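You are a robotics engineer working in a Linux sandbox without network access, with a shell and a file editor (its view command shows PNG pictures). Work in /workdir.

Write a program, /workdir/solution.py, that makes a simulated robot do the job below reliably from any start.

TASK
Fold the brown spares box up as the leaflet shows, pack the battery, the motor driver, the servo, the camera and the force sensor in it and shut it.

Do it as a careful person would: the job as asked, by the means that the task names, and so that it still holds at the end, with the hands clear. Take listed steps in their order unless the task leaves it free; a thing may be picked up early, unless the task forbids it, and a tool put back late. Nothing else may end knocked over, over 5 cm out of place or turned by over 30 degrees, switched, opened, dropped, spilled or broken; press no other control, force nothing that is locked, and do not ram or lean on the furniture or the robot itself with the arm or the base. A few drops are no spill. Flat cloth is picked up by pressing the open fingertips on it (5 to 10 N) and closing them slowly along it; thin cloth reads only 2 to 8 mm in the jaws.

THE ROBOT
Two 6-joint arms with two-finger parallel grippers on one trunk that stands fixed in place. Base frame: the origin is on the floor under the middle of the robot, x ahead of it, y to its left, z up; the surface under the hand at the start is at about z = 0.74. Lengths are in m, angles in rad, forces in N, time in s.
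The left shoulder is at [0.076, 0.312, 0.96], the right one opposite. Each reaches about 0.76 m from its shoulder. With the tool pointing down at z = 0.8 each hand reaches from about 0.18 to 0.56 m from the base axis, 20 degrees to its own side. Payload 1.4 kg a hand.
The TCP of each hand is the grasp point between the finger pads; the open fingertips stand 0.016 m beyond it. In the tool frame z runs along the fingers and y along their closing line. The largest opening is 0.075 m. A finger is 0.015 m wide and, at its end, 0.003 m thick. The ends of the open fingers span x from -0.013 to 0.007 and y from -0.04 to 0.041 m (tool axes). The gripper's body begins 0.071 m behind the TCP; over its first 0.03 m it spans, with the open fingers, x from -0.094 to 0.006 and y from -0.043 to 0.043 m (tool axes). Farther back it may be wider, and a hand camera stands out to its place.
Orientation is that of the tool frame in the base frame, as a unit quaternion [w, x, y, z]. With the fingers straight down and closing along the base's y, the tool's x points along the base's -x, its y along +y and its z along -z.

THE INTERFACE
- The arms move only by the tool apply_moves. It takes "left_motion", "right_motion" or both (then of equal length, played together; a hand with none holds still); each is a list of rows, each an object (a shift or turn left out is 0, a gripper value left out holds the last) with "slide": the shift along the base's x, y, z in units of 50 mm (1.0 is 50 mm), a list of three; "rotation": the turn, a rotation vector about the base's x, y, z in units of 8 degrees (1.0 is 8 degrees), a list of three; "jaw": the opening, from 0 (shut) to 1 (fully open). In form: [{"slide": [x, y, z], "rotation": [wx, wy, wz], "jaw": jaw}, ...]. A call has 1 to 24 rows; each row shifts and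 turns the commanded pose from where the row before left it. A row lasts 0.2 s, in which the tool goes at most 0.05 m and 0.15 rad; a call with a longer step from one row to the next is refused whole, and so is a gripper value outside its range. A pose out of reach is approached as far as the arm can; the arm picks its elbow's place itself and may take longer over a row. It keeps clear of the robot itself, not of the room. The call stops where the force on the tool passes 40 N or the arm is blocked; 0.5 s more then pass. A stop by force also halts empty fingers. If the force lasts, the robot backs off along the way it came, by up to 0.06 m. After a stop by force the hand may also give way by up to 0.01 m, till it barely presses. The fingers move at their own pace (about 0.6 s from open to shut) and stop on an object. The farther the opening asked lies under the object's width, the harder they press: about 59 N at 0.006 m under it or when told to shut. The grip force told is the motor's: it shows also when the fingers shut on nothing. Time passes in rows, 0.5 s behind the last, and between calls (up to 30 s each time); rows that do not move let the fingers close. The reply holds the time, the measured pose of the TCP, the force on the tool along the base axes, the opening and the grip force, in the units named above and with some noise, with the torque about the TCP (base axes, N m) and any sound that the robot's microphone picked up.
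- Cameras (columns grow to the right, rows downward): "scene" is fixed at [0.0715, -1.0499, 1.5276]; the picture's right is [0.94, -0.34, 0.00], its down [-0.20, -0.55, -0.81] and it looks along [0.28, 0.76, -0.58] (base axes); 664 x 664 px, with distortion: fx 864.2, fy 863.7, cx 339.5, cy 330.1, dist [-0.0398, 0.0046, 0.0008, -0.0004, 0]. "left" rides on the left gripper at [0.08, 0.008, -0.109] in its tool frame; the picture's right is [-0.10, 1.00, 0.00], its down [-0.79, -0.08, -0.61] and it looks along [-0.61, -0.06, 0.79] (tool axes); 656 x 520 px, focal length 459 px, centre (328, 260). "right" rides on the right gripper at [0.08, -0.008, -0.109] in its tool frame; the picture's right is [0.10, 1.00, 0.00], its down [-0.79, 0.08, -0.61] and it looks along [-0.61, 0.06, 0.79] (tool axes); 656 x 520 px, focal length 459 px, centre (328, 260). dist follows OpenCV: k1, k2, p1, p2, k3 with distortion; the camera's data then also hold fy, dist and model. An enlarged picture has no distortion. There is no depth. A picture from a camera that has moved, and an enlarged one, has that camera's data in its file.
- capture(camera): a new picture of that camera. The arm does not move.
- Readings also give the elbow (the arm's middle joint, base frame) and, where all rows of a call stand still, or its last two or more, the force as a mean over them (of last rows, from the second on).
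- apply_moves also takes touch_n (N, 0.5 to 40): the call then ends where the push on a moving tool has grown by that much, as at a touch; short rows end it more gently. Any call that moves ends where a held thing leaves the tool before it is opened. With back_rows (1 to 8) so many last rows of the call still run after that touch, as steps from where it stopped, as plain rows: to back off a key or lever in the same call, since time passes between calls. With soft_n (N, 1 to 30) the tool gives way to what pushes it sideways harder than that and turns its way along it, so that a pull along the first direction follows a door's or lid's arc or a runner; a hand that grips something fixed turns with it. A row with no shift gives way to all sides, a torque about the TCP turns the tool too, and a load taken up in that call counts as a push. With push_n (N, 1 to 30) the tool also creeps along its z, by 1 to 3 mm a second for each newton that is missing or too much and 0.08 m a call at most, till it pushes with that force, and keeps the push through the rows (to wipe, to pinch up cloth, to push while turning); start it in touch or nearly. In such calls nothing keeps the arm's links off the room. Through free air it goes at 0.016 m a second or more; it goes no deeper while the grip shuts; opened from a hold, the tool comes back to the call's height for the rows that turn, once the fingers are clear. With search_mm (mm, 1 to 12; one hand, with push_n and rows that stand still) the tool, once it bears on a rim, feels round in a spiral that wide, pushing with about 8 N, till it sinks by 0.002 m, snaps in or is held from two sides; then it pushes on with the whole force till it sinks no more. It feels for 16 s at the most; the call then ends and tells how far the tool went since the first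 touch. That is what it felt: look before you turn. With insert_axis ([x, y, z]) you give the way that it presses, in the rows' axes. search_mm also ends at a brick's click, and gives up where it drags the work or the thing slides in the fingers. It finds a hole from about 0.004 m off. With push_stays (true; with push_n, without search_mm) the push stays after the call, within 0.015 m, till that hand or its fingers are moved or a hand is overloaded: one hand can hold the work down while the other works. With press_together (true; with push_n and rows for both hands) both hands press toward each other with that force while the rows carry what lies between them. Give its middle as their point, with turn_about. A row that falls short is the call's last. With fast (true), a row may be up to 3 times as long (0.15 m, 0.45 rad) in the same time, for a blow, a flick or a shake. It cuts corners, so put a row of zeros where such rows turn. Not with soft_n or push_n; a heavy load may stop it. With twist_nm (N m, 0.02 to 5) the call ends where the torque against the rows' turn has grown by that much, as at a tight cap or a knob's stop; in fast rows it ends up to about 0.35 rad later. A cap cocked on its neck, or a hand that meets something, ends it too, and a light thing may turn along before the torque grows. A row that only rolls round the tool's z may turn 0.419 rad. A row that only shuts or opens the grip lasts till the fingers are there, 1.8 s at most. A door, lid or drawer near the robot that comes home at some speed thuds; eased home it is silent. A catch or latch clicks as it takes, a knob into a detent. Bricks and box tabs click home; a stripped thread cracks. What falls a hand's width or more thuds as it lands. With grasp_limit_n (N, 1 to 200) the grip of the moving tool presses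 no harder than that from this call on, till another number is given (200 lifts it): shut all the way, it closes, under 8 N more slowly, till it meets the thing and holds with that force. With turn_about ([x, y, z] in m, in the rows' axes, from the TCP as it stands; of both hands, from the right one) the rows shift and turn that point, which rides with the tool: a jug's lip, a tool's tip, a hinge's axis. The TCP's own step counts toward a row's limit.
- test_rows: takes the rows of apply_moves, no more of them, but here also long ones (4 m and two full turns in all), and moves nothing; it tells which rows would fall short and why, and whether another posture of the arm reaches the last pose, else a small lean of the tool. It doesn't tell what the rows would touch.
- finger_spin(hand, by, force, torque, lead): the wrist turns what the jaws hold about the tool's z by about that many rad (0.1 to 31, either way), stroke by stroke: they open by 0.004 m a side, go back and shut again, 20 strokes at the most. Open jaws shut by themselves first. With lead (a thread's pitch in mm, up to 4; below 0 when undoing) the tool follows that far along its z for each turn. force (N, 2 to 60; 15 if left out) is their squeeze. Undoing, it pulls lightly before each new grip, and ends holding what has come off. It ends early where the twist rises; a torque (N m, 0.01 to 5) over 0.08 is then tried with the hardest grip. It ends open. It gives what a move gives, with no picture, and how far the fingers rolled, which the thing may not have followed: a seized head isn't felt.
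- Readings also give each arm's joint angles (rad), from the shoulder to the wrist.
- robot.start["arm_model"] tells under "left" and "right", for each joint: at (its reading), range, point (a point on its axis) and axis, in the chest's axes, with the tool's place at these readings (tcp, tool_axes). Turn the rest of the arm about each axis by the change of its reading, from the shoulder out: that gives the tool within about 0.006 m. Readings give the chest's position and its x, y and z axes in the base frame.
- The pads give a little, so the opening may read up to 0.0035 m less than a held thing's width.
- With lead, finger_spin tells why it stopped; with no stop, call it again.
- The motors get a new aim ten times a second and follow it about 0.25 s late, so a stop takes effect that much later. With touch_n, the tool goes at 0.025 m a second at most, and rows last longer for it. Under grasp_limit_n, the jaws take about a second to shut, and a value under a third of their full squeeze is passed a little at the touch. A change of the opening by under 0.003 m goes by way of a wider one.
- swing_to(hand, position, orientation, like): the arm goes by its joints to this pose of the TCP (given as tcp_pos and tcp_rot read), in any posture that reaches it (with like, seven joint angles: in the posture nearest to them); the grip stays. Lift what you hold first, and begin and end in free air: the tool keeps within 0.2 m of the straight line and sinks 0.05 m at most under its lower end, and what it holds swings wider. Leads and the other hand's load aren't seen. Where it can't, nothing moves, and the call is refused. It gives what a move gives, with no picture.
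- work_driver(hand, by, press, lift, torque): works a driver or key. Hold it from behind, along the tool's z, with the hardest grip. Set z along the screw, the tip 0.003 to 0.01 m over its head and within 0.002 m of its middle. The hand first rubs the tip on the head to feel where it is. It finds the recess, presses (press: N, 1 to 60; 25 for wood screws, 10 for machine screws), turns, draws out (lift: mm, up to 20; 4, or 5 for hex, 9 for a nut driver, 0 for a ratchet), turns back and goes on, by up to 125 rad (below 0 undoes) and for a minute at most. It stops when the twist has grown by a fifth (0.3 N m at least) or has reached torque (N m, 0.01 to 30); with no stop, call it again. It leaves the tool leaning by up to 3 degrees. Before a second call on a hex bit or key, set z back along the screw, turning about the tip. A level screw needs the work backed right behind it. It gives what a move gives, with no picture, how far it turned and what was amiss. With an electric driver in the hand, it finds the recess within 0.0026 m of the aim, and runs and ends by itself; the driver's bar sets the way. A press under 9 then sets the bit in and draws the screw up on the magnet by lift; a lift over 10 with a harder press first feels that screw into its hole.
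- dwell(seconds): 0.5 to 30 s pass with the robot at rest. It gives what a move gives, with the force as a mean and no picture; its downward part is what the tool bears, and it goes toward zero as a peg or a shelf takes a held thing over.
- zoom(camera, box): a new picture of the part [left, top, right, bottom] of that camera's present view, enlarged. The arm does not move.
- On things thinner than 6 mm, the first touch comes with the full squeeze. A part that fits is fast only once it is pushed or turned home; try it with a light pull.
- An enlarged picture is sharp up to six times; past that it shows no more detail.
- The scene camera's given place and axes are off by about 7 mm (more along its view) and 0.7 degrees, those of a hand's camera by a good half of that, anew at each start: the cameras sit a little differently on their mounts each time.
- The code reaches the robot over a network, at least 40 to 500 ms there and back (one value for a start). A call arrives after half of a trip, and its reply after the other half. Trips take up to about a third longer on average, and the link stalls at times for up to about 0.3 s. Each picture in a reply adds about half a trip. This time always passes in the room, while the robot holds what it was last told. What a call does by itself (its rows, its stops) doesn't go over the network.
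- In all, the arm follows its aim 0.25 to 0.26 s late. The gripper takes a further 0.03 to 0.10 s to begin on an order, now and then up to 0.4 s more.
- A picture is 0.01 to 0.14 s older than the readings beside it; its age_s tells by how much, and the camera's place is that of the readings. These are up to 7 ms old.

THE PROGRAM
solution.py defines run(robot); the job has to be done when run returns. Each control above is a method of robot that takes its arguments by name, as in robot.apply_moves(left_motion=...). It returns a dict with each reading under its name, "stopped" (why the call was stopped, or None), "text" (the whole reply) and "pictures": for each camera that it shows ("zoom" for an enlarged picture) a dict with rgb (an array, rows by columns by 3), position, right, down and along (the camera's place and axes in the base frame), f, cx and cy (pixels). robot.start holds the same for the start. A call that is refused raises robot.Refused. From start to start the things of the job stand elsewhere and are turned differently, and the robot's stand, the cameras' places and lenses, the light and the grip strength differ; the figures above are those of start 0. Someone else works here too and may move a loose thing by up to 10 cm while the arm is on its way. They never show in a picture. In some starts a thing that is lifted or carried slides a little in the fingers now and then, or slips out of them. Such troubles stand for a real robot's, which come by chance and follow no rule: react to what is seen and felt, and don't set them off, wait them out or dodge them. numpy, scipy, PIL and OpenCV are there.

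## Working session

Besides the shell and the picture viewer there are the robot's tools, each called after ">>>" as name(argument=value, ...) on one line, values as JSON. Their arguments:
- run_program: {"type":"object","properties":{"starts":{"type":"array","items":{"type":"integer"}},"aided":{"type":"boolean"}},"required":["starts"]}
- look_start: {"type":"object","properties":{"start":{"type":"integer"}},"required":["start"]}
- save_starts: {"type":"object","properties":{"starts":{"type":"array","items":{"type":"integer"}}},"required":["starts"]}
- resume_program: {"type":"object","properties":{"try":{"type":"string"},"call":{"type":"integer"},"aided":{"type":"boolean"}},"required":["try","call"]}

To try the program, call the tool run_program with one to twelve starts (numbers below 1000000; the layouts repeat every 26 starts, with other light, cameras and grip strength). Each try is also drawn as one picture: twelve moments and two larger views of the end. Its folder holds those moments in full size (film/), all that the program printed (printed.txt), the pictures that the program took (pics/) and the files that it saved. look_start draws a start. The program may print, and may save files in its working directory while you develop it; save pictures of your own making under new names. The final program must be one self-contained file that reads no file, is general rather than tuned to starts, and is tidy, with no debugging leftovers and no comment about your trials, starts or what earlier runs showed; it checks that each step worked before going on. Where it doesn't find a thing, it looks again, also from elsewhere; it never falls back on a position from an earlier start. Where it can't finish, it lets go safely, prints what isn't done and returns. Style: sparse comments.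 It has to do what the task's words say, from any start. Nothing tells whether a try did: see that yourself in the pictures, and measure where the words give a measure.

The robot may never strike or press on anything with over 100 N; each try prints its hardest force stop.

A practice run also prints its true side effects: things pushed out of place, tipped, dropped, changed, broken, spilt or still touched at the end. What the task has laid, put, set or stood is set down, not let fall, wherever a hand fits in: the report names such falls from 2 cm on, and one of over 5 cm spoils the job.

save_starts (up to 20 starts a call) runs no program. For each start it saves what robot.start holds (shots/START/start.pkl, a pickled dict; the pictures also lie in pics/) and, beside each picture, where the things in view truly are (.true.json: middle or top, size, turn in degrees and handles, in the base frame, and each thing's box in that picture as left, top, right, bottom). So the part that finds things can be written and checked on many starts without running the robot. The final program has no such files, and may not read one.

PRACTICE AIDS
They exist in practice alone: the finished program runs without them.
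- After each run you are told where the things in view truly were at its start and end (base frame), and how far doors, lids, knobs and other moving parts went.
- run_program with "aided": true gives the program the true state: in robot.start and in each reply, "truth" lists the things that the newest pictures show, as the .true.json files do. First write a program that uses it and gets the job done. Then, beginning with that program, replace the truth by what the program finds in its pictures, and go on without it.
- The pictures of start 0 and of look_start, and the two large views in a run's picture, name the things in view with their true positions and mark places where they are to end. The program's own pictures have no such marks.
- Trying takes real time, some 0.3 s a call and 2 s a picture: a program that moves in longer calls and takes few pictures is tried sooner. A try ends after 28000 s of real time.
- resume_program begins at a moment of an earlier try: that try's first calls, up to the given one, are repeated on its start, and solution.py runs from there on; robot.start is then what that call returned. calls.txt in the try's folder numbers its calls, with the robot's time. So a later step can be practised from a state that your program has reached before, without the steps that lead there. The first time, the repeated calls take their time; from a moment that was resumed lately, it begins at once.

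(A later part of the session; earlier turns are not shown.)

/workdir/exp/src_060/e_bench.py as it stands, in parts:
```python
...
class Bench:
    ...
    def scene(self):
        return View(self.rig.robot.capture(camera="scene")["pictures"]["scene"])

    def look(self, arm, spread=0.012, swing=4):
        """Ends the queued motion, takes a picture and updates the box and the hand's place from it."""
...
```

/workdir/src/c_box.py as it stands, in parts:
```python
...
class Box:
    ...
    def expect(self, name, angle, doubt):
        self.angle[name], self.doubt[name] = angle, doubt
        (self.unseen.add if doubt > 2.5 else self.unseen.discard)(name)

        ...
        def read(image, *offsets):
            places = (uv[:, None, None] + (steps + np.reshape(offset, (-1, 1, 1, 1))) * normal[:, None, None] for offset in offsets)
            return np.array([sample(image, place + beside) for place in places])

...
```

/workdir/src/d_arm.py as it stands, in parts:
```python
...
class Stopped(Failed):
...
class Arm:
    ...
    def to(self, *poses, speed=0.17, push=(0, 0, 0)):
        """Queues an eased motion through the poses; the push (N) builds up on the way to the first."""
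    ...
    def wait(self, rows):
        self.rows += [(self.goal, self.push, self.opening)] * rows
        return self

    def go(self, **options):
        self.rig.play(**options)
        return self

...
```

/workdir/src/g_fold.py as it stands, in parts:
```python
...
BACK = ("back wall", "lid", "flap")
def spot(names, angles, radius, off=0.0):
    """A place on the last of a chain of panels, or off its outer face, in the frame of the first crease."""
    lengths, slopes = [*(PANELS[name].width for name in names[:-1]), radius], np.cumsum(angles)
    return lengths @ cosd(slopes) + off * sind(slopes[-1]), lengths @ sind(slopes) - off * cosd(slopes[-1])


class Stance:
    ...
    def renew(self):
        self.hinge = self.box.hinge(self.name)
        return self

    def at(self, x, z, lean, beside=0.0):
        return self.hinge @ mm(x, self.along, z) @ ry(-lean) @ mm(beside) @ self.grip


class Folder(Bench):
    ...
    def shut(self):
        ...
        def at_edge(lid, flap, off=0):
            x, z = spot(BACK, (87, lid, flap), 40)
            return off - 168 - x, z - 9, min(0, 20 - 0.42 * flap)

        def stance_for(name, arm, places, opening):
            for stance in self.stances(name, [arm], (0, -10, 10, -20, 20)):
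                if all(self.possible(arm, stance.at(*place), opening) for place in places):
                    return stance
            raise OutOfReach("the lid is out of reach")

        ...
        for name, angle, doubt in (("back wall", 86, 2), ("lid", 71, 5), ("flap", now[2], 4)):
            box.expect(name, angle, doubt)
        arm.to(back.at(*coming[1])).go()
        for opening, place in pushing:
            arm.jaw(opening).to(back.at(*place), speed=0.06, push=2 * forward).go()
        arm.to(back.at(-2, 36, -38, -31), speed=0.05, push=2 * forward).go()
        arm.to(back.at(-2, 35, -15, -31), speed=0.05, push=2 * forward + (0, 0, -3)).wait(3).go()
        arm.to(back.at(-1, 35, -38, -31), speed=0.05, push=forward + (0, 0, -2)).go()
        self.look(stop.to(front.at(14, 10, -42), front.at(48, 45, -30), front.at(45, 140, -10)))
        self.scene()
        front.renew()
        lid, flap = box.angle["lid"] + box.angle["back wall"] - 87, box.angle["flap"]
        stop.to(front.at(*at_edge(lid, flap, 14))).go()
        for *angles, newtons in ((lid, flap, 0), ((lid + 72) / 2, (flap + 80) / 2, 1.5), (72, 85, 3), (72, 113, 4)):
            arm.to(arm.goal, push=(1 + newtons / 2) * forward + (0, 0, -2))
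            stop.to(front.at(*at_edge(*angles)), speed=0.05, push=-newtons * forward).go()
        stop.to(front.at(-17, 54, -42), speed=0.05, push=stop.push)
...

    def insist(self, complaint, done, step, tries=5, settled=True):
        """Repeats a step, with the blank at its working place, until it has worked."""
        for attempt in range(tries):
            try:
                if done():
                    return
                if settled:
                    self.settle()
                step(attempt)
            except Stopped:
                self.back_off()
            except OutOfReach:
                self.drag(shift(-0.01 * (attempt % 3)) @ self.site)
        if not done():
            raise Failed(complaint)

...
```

>>> resume_program(try="065_start7", call=401, aided=true)

```text
start 7: the program ran to its end; ended at 842 s after 29 calls; force stops 0; side effects: spares flap is still touched; picture: runs/066_start7/film.png
truly, at the start (base frame, m): brown spares box middle [0.429, -0.003, 0.741], turned 4.0 degrees; battery middle [0.605, 0.455, 0.749], turned 95.0 degrees; brown spares box inside top [0.428, -0.001, 0.743], turned 4.0 degrees; motor driver middle [0.534, 0.351, 0.749], turned -92.0 degrees; servo middle [0.293, -0.195, 0.75], turned -96.0 degrees; camera middle [0.519, -0.249, 0.75], turned -110.0 degrees; force sensor middle [0.336, 0.433, 0.749], turned -4.0 degrees; brown spares box left lid wing middle [0.309, 0.209, 0.741], turned to 0.0 degrees (shut 90.0, open 0.0); brown spares box lid middle [0.415, 0.213, 0.741], turned to 0.0 degrees (shut 90.0, open 0.0); brown spares box left back ear middle [0.306, 0.099, 0.741], turned to 0.0 degrees (shut 90.0, open 0.0); brown spares box lid flap middle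 [0.408, 0.313, 0.741], turned to 0.0 degrees (shut 90.0, open 0.0); brown spares box back wall middle [0.421, 0.107, 0.741], turned to -0.0 degrees (shut 90.0, open 0.0); brown spares box right lid wing middle [0.52, 0.223, 0.741], turned to 0.0 degrees (shut 90.0, open 0.0); brown spares box left side middle [0.313, -0.011, 0.741], turned to 0.0 degrees (shut 90.0, open 0.0); brown spares box right back ear middle [0.537, 0.114, 0.741], turned to 0.0 degrees (shut 90.0, open 0.0); top tool chest drawer middle [0.611, -0.7, 0.872], slid to 0.0 (shut 0.0, open 0.375)
truly, at the end (base frame, m): brown spares box middle [0.383, 0.003, 0.741], turned -7.0 degrees; battery middle [0.605, 0.455, 0.749], turned 95.0 degrees; motor driver middle [0.537, 0.351, 0.749], turned -88.0 degrees; servo middle [0.293, -0.2, 0.75], turned -102.0 degrees; camera middle [0.519, -0.249, 0.75], turned -110.0 degrees; force sensor middle [0.336, 0.433, 0.749], turned -4.0 degrees; brown spares box lid flap middle [0.376, -0.052, 0.891], turned to -37.0 degrees (shut 90.0, open 0.0); brown spares box lid middle [0.386, 0.025, 0.831], turned to 65.9 degrees (shut 90.0, open 0.0); brown spares box back wall middle [0.394, 0.091, 0.766], turned to 83.2 degrees (shut 90.0, open 0.0); brown spares box wall top middle [0.372, -0.08, 0.79], turned to 78.6 degrees (shut 90.0, open 0.0); brown spares box left lid wing middle [0.299, 0.023, 0.817], turned to 94.4 degrees (shut 90.0, open 0.0); brown spares box inner wall middle [0.373, -0.076, 0.767], turned to 100.4 degrees (shut 90.0, open 0.0); brown spares box front wall middle [0.372, -0.084, 0.766], turned to 89.5 degrees (shut 90.0, open 0.0); brown spares box right back ear middle [0.457, 0.077, 0.765], turned to 89.2 degrees (shut 90.0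, open 0.0); brown spares box right lid wing middle [0.468, 0.002, 0.817], turned to 97.1 degrees (shut 90.0, open 0.0); brown spares box left side middle [0.292, 0.014, 0.766], turned to 89.9 degrees (shut 90.0, open 0.0)
truly, parts that move: brown spares box left lid wing turns from 90 (shut) to 0 (open) degrees: 0 at the start, 0 to 95.1 on the way, 94.4 at the end; brown spares box lid turns from 90 (shut) to 0 (open) degrees: 0 at the start, -0.6 to 94.1 on the way, 65.9 at the end; brown spares box left back ear turns from 90 (shut) to 0 (open) degrees: 0 at the start, 0 to 90.1 on the way, 90 at the end; brown spares box lid flap turns from 90 (shut) to 0 (open) degrees: 0 at the start, -59.1 to 110.5 on the way, -37 at the end; brown spares box back wall turns from 90 (shut) to 0 (open) degrees: -0 at the start, -0 to 90.6 on the way, 83.2 at the end; brown spares box right lid wing turns from 90 (shut) to 0 (open) degrees: 0 at the start, 0 to 97.7 on the way, 97.1 at the end; brown spares box left side turns from 90 (shut) to 0 (open) degrees: 0 at the start, 0 to 90 on the way, 89.9 at the end; brown spares box right back ear turns from 90 (shut) to 0 (open) degrees: 0 at the start, 0 to 90.2 on the way, 89.2 at the end
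```

```bash
cd /workdir && ./lg 066 | tail -n +12
```

```text
#413 t814 l -14,55,45 d -1,-1,4 F 3,4,9 w61.6 | box 386,19,-7 flap=36 lid=83
#414 t815 l -14,61,56 d -1,0,-0 F -1,1,2 w62.1 | box 386,19,-7 lid=69 bw=86
#415 t818 r -14,-131,141 d -1,2,-1 F 1,-1,-2 w0.3 | box 387,20,-7
  #416 fit 167/169 box 389,28,-5.6 cam -0,0,0,2,5,0 lid=69~1(69) flap=33~3(36)
#418 t820 r -14,-118,103 d -0,1,2 F -1,-1,-2 w0.3 | box 387,19,-7
#419 t821 l -13,63,56 d -1,-0,0 F 0,1,2 w62.1 r -14,-104,103 d -1,1,2 F -2,-2,-0 w0.3 | box 387,19,-7
#420 t823 l -13,63,56 d -0,-0,-1 F -4,1,0 w62.1 r -14,-100,82 d -2,1,2 F 2,1,1 w0.3 | box 386,19,-8 flap=53 lid=72 bw=85
#421 t824 l -13,63,56 d -0,-0,-1 F -0,1,-1 w62.2 r -14,-86,63 d -2,2,2 F 1,0,1 w0.3 | box 387,20,-8 flap=80 lid=73
#422 t826 l -13,63,56 d 0,0,-1 F 1,2,0 w62.2 r -14,-67,59 d -2,3,3 F 2,-1,1 w0.3 | box 387,20,-7 flap=104
#423 t827 l -13,57,48 d -1,-7,6 F -1,5,12 w62.2 r -14,-69,55 d -2,-4,-5 F -4,-4,-2 w0.3 | box 386,9,-7 flap=110 lid=71 bw=90
#424 t830 l -13,56,43 d -2,0,-1 F -0,0,5 w61.9 r -14,-58,91 d -1,-3,2 F -3,-3,1 w0.3 | box 385,15,-7 flap=-55 lid=94 bw=88
#425 t832 r -14,-58,47 d -2,-2,0 F -3,-3,4 w0.3 | box 385,15,-7 flap=-59
#426 t834 l -13,113,111 d -0,1,-1 F -2,-1,-0 w61.9 r -14,-66,141 d 1,1,-1 F 1,0,-1 w0.3 | box 383,3,-7 flap=-37 lid=66 bw=83
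#426 t834 | box 383,3,-7
  #427 fit 172/176 box 389,11,-5.5 cam 0,-0,-0,1,1,-0 bw=82~2(83) lid=68~2(66) flap=74~3(-37) rbe=67~2(89) rw=24~10(97) lbe=67~2 lw=94~10(94)
#430 t842 l -15,131,111 d 0,1,-1 F 1,-1,-1 w61.9 | box 383,3,-7
```

```bash
cd /workdir && python3 - <<'E'
s=open('src/g_fold.py').read()
s=s.replace('''        def stance_for(name, arm''','''        def on_face(lid, flap, off=3):
            x, z = spot(BACK, (87, lid, flap), 22, off)
            return -173 - x, z, -38

        def stance_for(name, arm''')
a=s.index("        self.look(stop.to(front.at(14, 10, -42)"); b=s.index("    def insist(")
s=s[:a]+'''        self.look(stop.to(front.at(14, 10, -42), front.at(48, 45, -30), front.at(40, 130, -25)))
        for attempt in range(5):
            self.scene()
            front.renew(), back.renew()
            lid, flap = box.angle["lid"] + box.angle["back wall"] - 87, box.angle["flap"]
            if flap < 54:
                stop.to(front.at(*at_edge(lid, flap, 14))).go()
                for *angles, newtons in ((lid, flap, 0), ((lid + 72) / 2, (flap + 80) / 2, 1.5), (72, 85, 3), (72, 110, 4), (71, 135, 5)):
                    arm.to(arm.goal, push=(1 + newtons / 3) * forward + (0, 0, -2))
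                    stop.to(front.at(*at_edge(*angles)), speed=0.05, push=-newtons * forward).go()
                arm.wait(5).to(arm.goal, push=forward + (0, 0, -2))
                stop.wait(4).to(front.at(*at_edge(72, 85, 5)), front.at(*at_edge(70, 55, 10)), front.at(*on_face(lid, 60, 14))).go()
                flap = 62
            stop.to(front.at(*on_face(lid, flap, 12))).go()
            for *angles, newtons in ((lid + 1, flap, 0), (72, 88, 3), (72, 116, 5), (82 + attempt / 2, 114, 5)):
                arm.to(arm.goal, push=(1 + newtons / 3) * forward + (0, 0, -2))
                stop.to(front.at(*on_face(*angles)), speed=0.05, push=-newtons * forward).go()
            arm.to(arm.goal, push=forward + (0, 0, -2))
            box.expect("lid", 78, 6), box.expect("flap", 85, 20)
            self.look(stop.to(front.at(25, 60, -38), front.at(40, 110, -25)))
            if box.angle["flap"] > 82 and box.angle["lid"] + box.angle["back wall"] > 163:
                break
        else:
            raise Stopped("the flap would not go in")
        arm.to(back.at(8, 60, -38, -31), back.at(25, 110, -30))
        stop.to(front.at(-28, 105, -15)).to(front.at(-28, 46, -15), speed=0.05, push=(0, 0, -4)).wait(3).go()
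        stop.to(front.at(-20, 140, -10)).go()
        box.expect("lid", 91, 4), box.expect("flap", 89, 2)

'''+s[b:]
open('src/g_fold.py','w').write(s)
E
./mk f9 065_start7 401
```

```text
(no output)
```

>>> resume_program(try="065_start7", call=401, aided=true)

```text
start 7: the program ran to its end; ended at 888 s after 63 calls; force stops 0; side effects: spares lid is still touched; picture: runs/067_start7/film.png
truly, at the start (base frame, m): brown spares box middle [0.429, -0.003, 0.741], turned 4.0 degrees; battery middle [0.605, 0.455, 0.749], turned 95.0 degrees; brown spares box inside top [0.428, -0.001, 0.743], turned 4.0 degrees; motor driver middle [0.534, 0.351, 0.749], turned -92.0 degrees; servo middle [0.293, -0.195, 0.75], turned -96.0 degrees; camera middle [0.519, -0.249, 0.75], turned -110.0 degrees; force sensor middle [0.336, 0.433, 0.749], turned -4.0 degrees; brown spares box left lid wing middle [0.309, 0.209, 0.741], turned to 0.0 degrees (shut 90.0, open 0.0); brown spares box lid middle [0.415, 0.213, 0.741], turned to 0.0 degrees (shut 90.0, open 0.0); brown spares box left back ear middle [0.306, 0.099, 0.741], turned to 0.0 degrees (shut 90.0, open 0.0); brown spares box lid flap middle [0.408, 0.313, 0.741], turned to 0.0 degrees (shut 90.0, open 0.0); brown spares box back wall middle [0.421, 0.107, 0.741], turned to -0.0 degrees (shut 90.0, open 0.0); brown spares box right lid wing middle [0.52, 0.223, 0.741], turned to 0.0 degrees (shut 90.0, open 0.0); brown spares box left side middle [0.313, -0.011, 0.741], turned to 0.0 degrees (shut 90.0, open 0.0); brown spares box right back ear middle [0.537, 0.114, 0.741], turned to 0.0 degrees (shut 90.0, open 0.0); top tool chest drawer middle [0.611, -0.7, 0.872], slid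 to 0.0 (shut 0.0, open 0.375)
truly, at the end (base frame, m): brown spares box middle [0.388, 0.02, 0.741], turned -7.0 degrees; battery middle [0.605, 0.455, 0.749], turned 95.0 degrees; brown spares box inside top [0.388, 0.021, 0.743], turned -7.0 degrees; motor driver middle [0.537, 0.351, 0.749], turned -88.0 degrees; servo middle [0.293, -0.2, 0.75], turned -102.0 degrees; camera middle [0.519, -0.249, 0.75], turned -110.0 degrees; force sensor middle [0.336, 0.433, 0.749], turned -4.0 degrees; brown spares box back wall middle [0.399, 0.108, 0.766], turned to 84.9 degrees (shut 90.0, open 0.0); brown spares box lid middle [0.39, 0.035, 0.822], turned to 71.5 degrees (shut 90.0, open 0.0); brown spares box lid flap middle [0.379, -0.054, 0.842], turned to 63.1 degrees (shut 90.0, open 0.0); brown spares box left back ear middle [0.335, 0.111, 0.766], turned to 89.3 degrees (shut 90.0, open 0.0); brown spares box right back ear middle [0.463, 0.094, 0.765], turned to 89.3 degrees (shut 90.0, open 0.0); brown spares box wall top middle [0.378, -0.063, 0.79], turned to 78.6 degrees (shut 90.0, open 0.0); brown spares box left lid wing middle [0.304, 0.036, 0.806], turned to 94.7 degrees (shut 90.0, open 0.0); brown spares box front wall middle [0.377, -0.066, 0.766], turned to 89.5 degrees (shut 90.0, open 0.0); brown spares box inner wall middle [0.378, -0.059, 0.767], turned to 100.3 degrees (shut 90.0, open 0.0)
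truly, parts that move: brown spares box left lid wing turns from 90 (shut) to 0 (open) degrees: 0 at the start, 0 to 95.1 on the way, 94.7 at the end; brown spares box lid turns from 90 (shut) to 0 (open) degrees: 0 at the start, -0.6 to 83.2 on the way, 71.5 at the end; brown spares box left back ear turns from 90 (shut) to 0 (open) degrees: 0 at the start, 0 to 90.1 on the way, 89.3 at the end; brown spares box lid flap turns from 90 (shut) to 0 (open) degrees: 0 at the start, 0 to 121.2 on the way, 63.1 at the end; brown spares box back wall turns from 90 (shut) to 0 (open) degrees: -0 at the start, -0 to 90.6 on the way, 84.9 at the end; brown spares box right lid wing turns from 90 (shut) to 0 (open) degrees: 0 at the start, 0 to 97.7 on the way, 97.6 at the end; brown spares box left side turns from 90 (shut) to 0 (open) degrees: 0 at the start, 0 to 90 on the way, 89.9 at the end; brown spares box right back ear turns from 90 (shut) to 0 (open) degrees: 0 at the start, 0 to 90.1 on the way, 89.3 at the end
```

```bash
cd /workdir && ./lg 067 | tail -n +12
```

```text
#413 t814 l -14,55,45 d -1,-1,4 F -1,5,9 w61.6 | box 386,19,-7 lid=83
#414 t815 l -14,61,56 d -0,0,-0 F 2,0,1 w62.1 | box 387,20,-7 flap=36 lid=70 bw=86
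#415 t818 r -14,-126,131 d 0,3,-2 F -1,-2,-2 w0.0 | box 387,20,-7
  #416 fit 190/191 box 390,29,-5.7 cam -0,0,1,2,2,0 lid=71~1(70) flap=37~3(36)
#418 t820 r -14,-118,98 d -1,0,1 F -0,-0,-2 w0.0 | box 387,20,-7
#419 t822 l -15,63,56 d -0,0,-1 F 1,0,2 w62.1 r -14,-104,98 d -0,0,1 F -3,-2,0 w0.0 | box 387,19,-7
#420 t823 l -15,63,56 d -0,-0,-0 F -1,1,0 w62.1 r -14,-99,80 d -1,0,1 F 2,1,-0 w0.0 | box 387,19,-8 flap=55 lid=72
#421 t824 l -15,63,56 d -0,-1,-0 F -1,2,-1 w62.1 r -14,-86,63 d -2,3,2 F 1,-0,1 w0.0 | box 387,20,-8 flap=81 bw=85
#422 t826 l -15,63,56 d -0,-0,-1 F -1,2,-1 w62.1 r -14,-69,59 d -1,3,3 F 2,-1,1 w0.0 | box 387,20,-7 flap=102
#423 t827 l -15,63,56 d 0,0,-1 F -3,3,2 w61.9 r -14,-52,65 d -1,2,2 F 2,-1,0 w0.0 | box 388,20,-7 flap=121 lid=71
#424 t831 l -15,63,56 d 1,1,-1 F 2,-1,0 w62.0 r -14,-86,115 d -0,0,-1 F 3,1,-0 w0.0 | box 388,20,-7 flap=63
#425 t833 r -14,-85,112 d -0,-1,0 F -3,-0,0 w0.0 | box 388,20,-7
#426 t834 l -15,63,56 d 1,1,-1 F 1,-1,0 w62.0 r -14,-80,102 d -0,-1,1 F 1,-0,1 w0.0 | box 388,20,-7
#427 t835 l -15,63,56 d 0,0,-1 F 3,1,-0 w62.0 r -14,-75,89 d -1,3,4 F -1,-3,2 w0.0 | box 388,20,-7 flap=87 lid=72
#428 t837 l -15,63,56 d 0,1,-1 F -2,2,1 w62.0 r -14,-64,86 d -1,3,5 F -3,-4,1 w0.0 | box 388,21,-7 flap=111
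#429 t838 l -15,63,56 d 0,1,-1 F -2,2,0 w62.0 r -14,-69,58 d -0,6,6 F 1,-1,2 w0.0 | box 388,21,-7 lid=75
#430 t840 l -15,63,56 d -0,-0,-1 F 0,0,0 w62.0 r -14,-126,111 d -1,0,-1 F 1,-1,-2 w0.0 | box 388,19,-7 flap=63 lid=71
  #431 fit 193/197 box 391,28,-5.5 cam 0,0,0,0,2,-0 lid=71~1(71) flap=73~5(63)
#433 t844 r -14,-84,107 d -1,-0,1 F -5,-1,0 w0.0 | box 388,19,-7
#434 t845 l -16,63,56 d -0,-0,-0 F 1,1,-1 w62.0 r -14,-78,98 d -1,-1,1 F -1,-2,2 w0.0 | box 387,19,-7 flap=68
#435 t846 l -16,63,56 d -0,0,-1 F 4,3,1 w62.0 r -14,-75,89 d -1,2,3 F -3,-4,2 w0.0 | box 388,20,-7 flap=85 lid=72
#436 t848 l -16,63,56 d -1,1,-1 F -3,3,-0 w62.0 r -14,-64,86 d -2,3,4 F -2,-4,2 w0.0 | box 387,21,-7 flap=110
#437 t849 l -16,63,56 d -1,1,-1 F -2,2,0 w62.1 r -14,-69,57 d 1,6,7 F -0,-1,2 w0.0 | box 387,21,-7 flap=101
#438 t851 l -16,63,56 d -1,1,-1 F -1,0,1 w61.9 r -14,-126,111 d -0,-1,-1 F -0,-0,-3 w0.0 | box 387,20,-7 flap=63 lid=71
  #439 fit 190/194 box 390,29,-5.5 cam -0,0,-0,1,3,0 lid=71~1(71) flap=74~4(63)
#441 t855 r -14,-84,106 d -1,-2,1 F -1,-1,1 w0.0 | box 387,20,-7
#442 t856 l -14,62,56 d -1,1,-1 F 1,0,1 w61.9 r -14,-77,98 d -1,-2,2 F -1,-2,1 w0.0 | box 387,20,-7 flap=66
#443 t858 l -14,62,56 d -1,1,-1 F 1,1,1 w61.9 r -14,-75,89 d -1,1,3 F -1,-3,1 w0.0 | box 387,21,-7 flap=83 lid=72
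#444 t859 l -14,62,56 d -1,0,-1 F -0,3,1 w61.9 r -14,-64,86 d -1,2,4 F -3,-5,2 w0.0 | box 387,21,-7 flap=108
#445 t860 l -14,62,56 d 1,-0,-1 F -4,1,3 w61.7 r -14,-69,56 d 1,6,6 F 1,-1,2 w0.0 | box 388,20,-7 flap=98 lid=71
#446 t862 l -14,62,56 d 1,0,-1 F -1,0,1 w62.1 r -14,-126,111 d -1,0,-1 F 1,-0,-2 w0.0 | box 388,19,-7 flap=63
  #447 fit 193/194 box 391,28,-5.7 cam 0,0,0,1,3,-0 lid=71~1(72) flap=73~4(63)
#449 t866 r -14,-84,105 d 1,-1,1 F -0,-0,1 w0.0 | box 388,19,-7
#450 t867 l -16,63,56 d 1,0,-1 F 0,1,-1 w62.1 r -14,-78,96 d -0,-1,2 F 0,-1,2 w0.0 | box 388,19,-7 flap=68
#451 t869 l -16,63,56 d 1,0,-1 F -1,0,-1 w62.1 r -14,-75,89 d -0,2,4 F -3,-2,1 w0.0 | box 388,20,-7 flap=85
#452 t870 l -16,63,56 d 1,1,-1 F -3,2,1 w62.1 r -14,-64,86 d -1,3,4 F 0,-4,2 w0.0 | box 388,21,-7 flap=109
#453 t872 l -16,63,56 d 1,1,-0 F -2,2,0 w62.1 r -14,-69,54 d -0,6,7 F -0,-2,1 w0.0 | box 388,21,-7 flap=95
#454 t874 l -16,63,56 d 1,0,-1 F -1,0,1 w61.7 r -14,-126,111 d -1,0,1 F 2,1,-1 w0.0 | box 388,19,-7 flap=63
  #455 fit 156/172 box 395,28,-5.4 cam 0,0,0,1,-0,-0 bw=84~2(85) lid=72~2(71) flap=74~7(63) rbe=61~3(89) rw=10~10 lbe=62~3(89) lw=109~5(95)
#457 t878 r -14,-84,108 d -2,-1,2 F -2,-2,0 w0.0 | box 388,19,-7
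#458 t879 l -17,63,56 d 1,0,-1 F -1,1,1 w62.1 r -14,-78,99 d -1,-1,3 F 0,-1,1 w0.0 | box 388,19,-7 flap=64
#459 t880 l -17,63,56 d 2,1,-1 F -4,1,-1 w62.3 r -14,-75,89 d -1,1,4 F -2,-3,2 w0.0 | box 389,20,-7 flap=82 lid=72
#460 t882 l -17,63,56 d 1,1,-0 F 4,2,-0 w62.1 r -14,-64,86 d -2,3,5 F -3,-5,2 w0.0 | box 389,21,-7 flap=110
#461 t883 l -17,63,56 d 1,0,-0 F 3,1,-1 w62.1 r -14,-69,53 d 1,5,6 F 1,-1,2 w0.0 | box 389,21,-7 flap=92
#462 t885 l -17,63,56 d 1,1,-1 F -1,0,0 w62.0 r -14,-126,111 d -1,1,1 F -2,-1,-1 w0.0 | box 388,20,-7 flap=63
  #463 fit 189/191 box 391,28,-5.5 cam -0,0,0,2,3,0 lid=71~1(72) flap=72~4(63)
FAILED the flap would not go in
#464 t888 l -15,63,56 d 1,1,-1 F -2,0,1 w62.0 | box 388,20,-7
```

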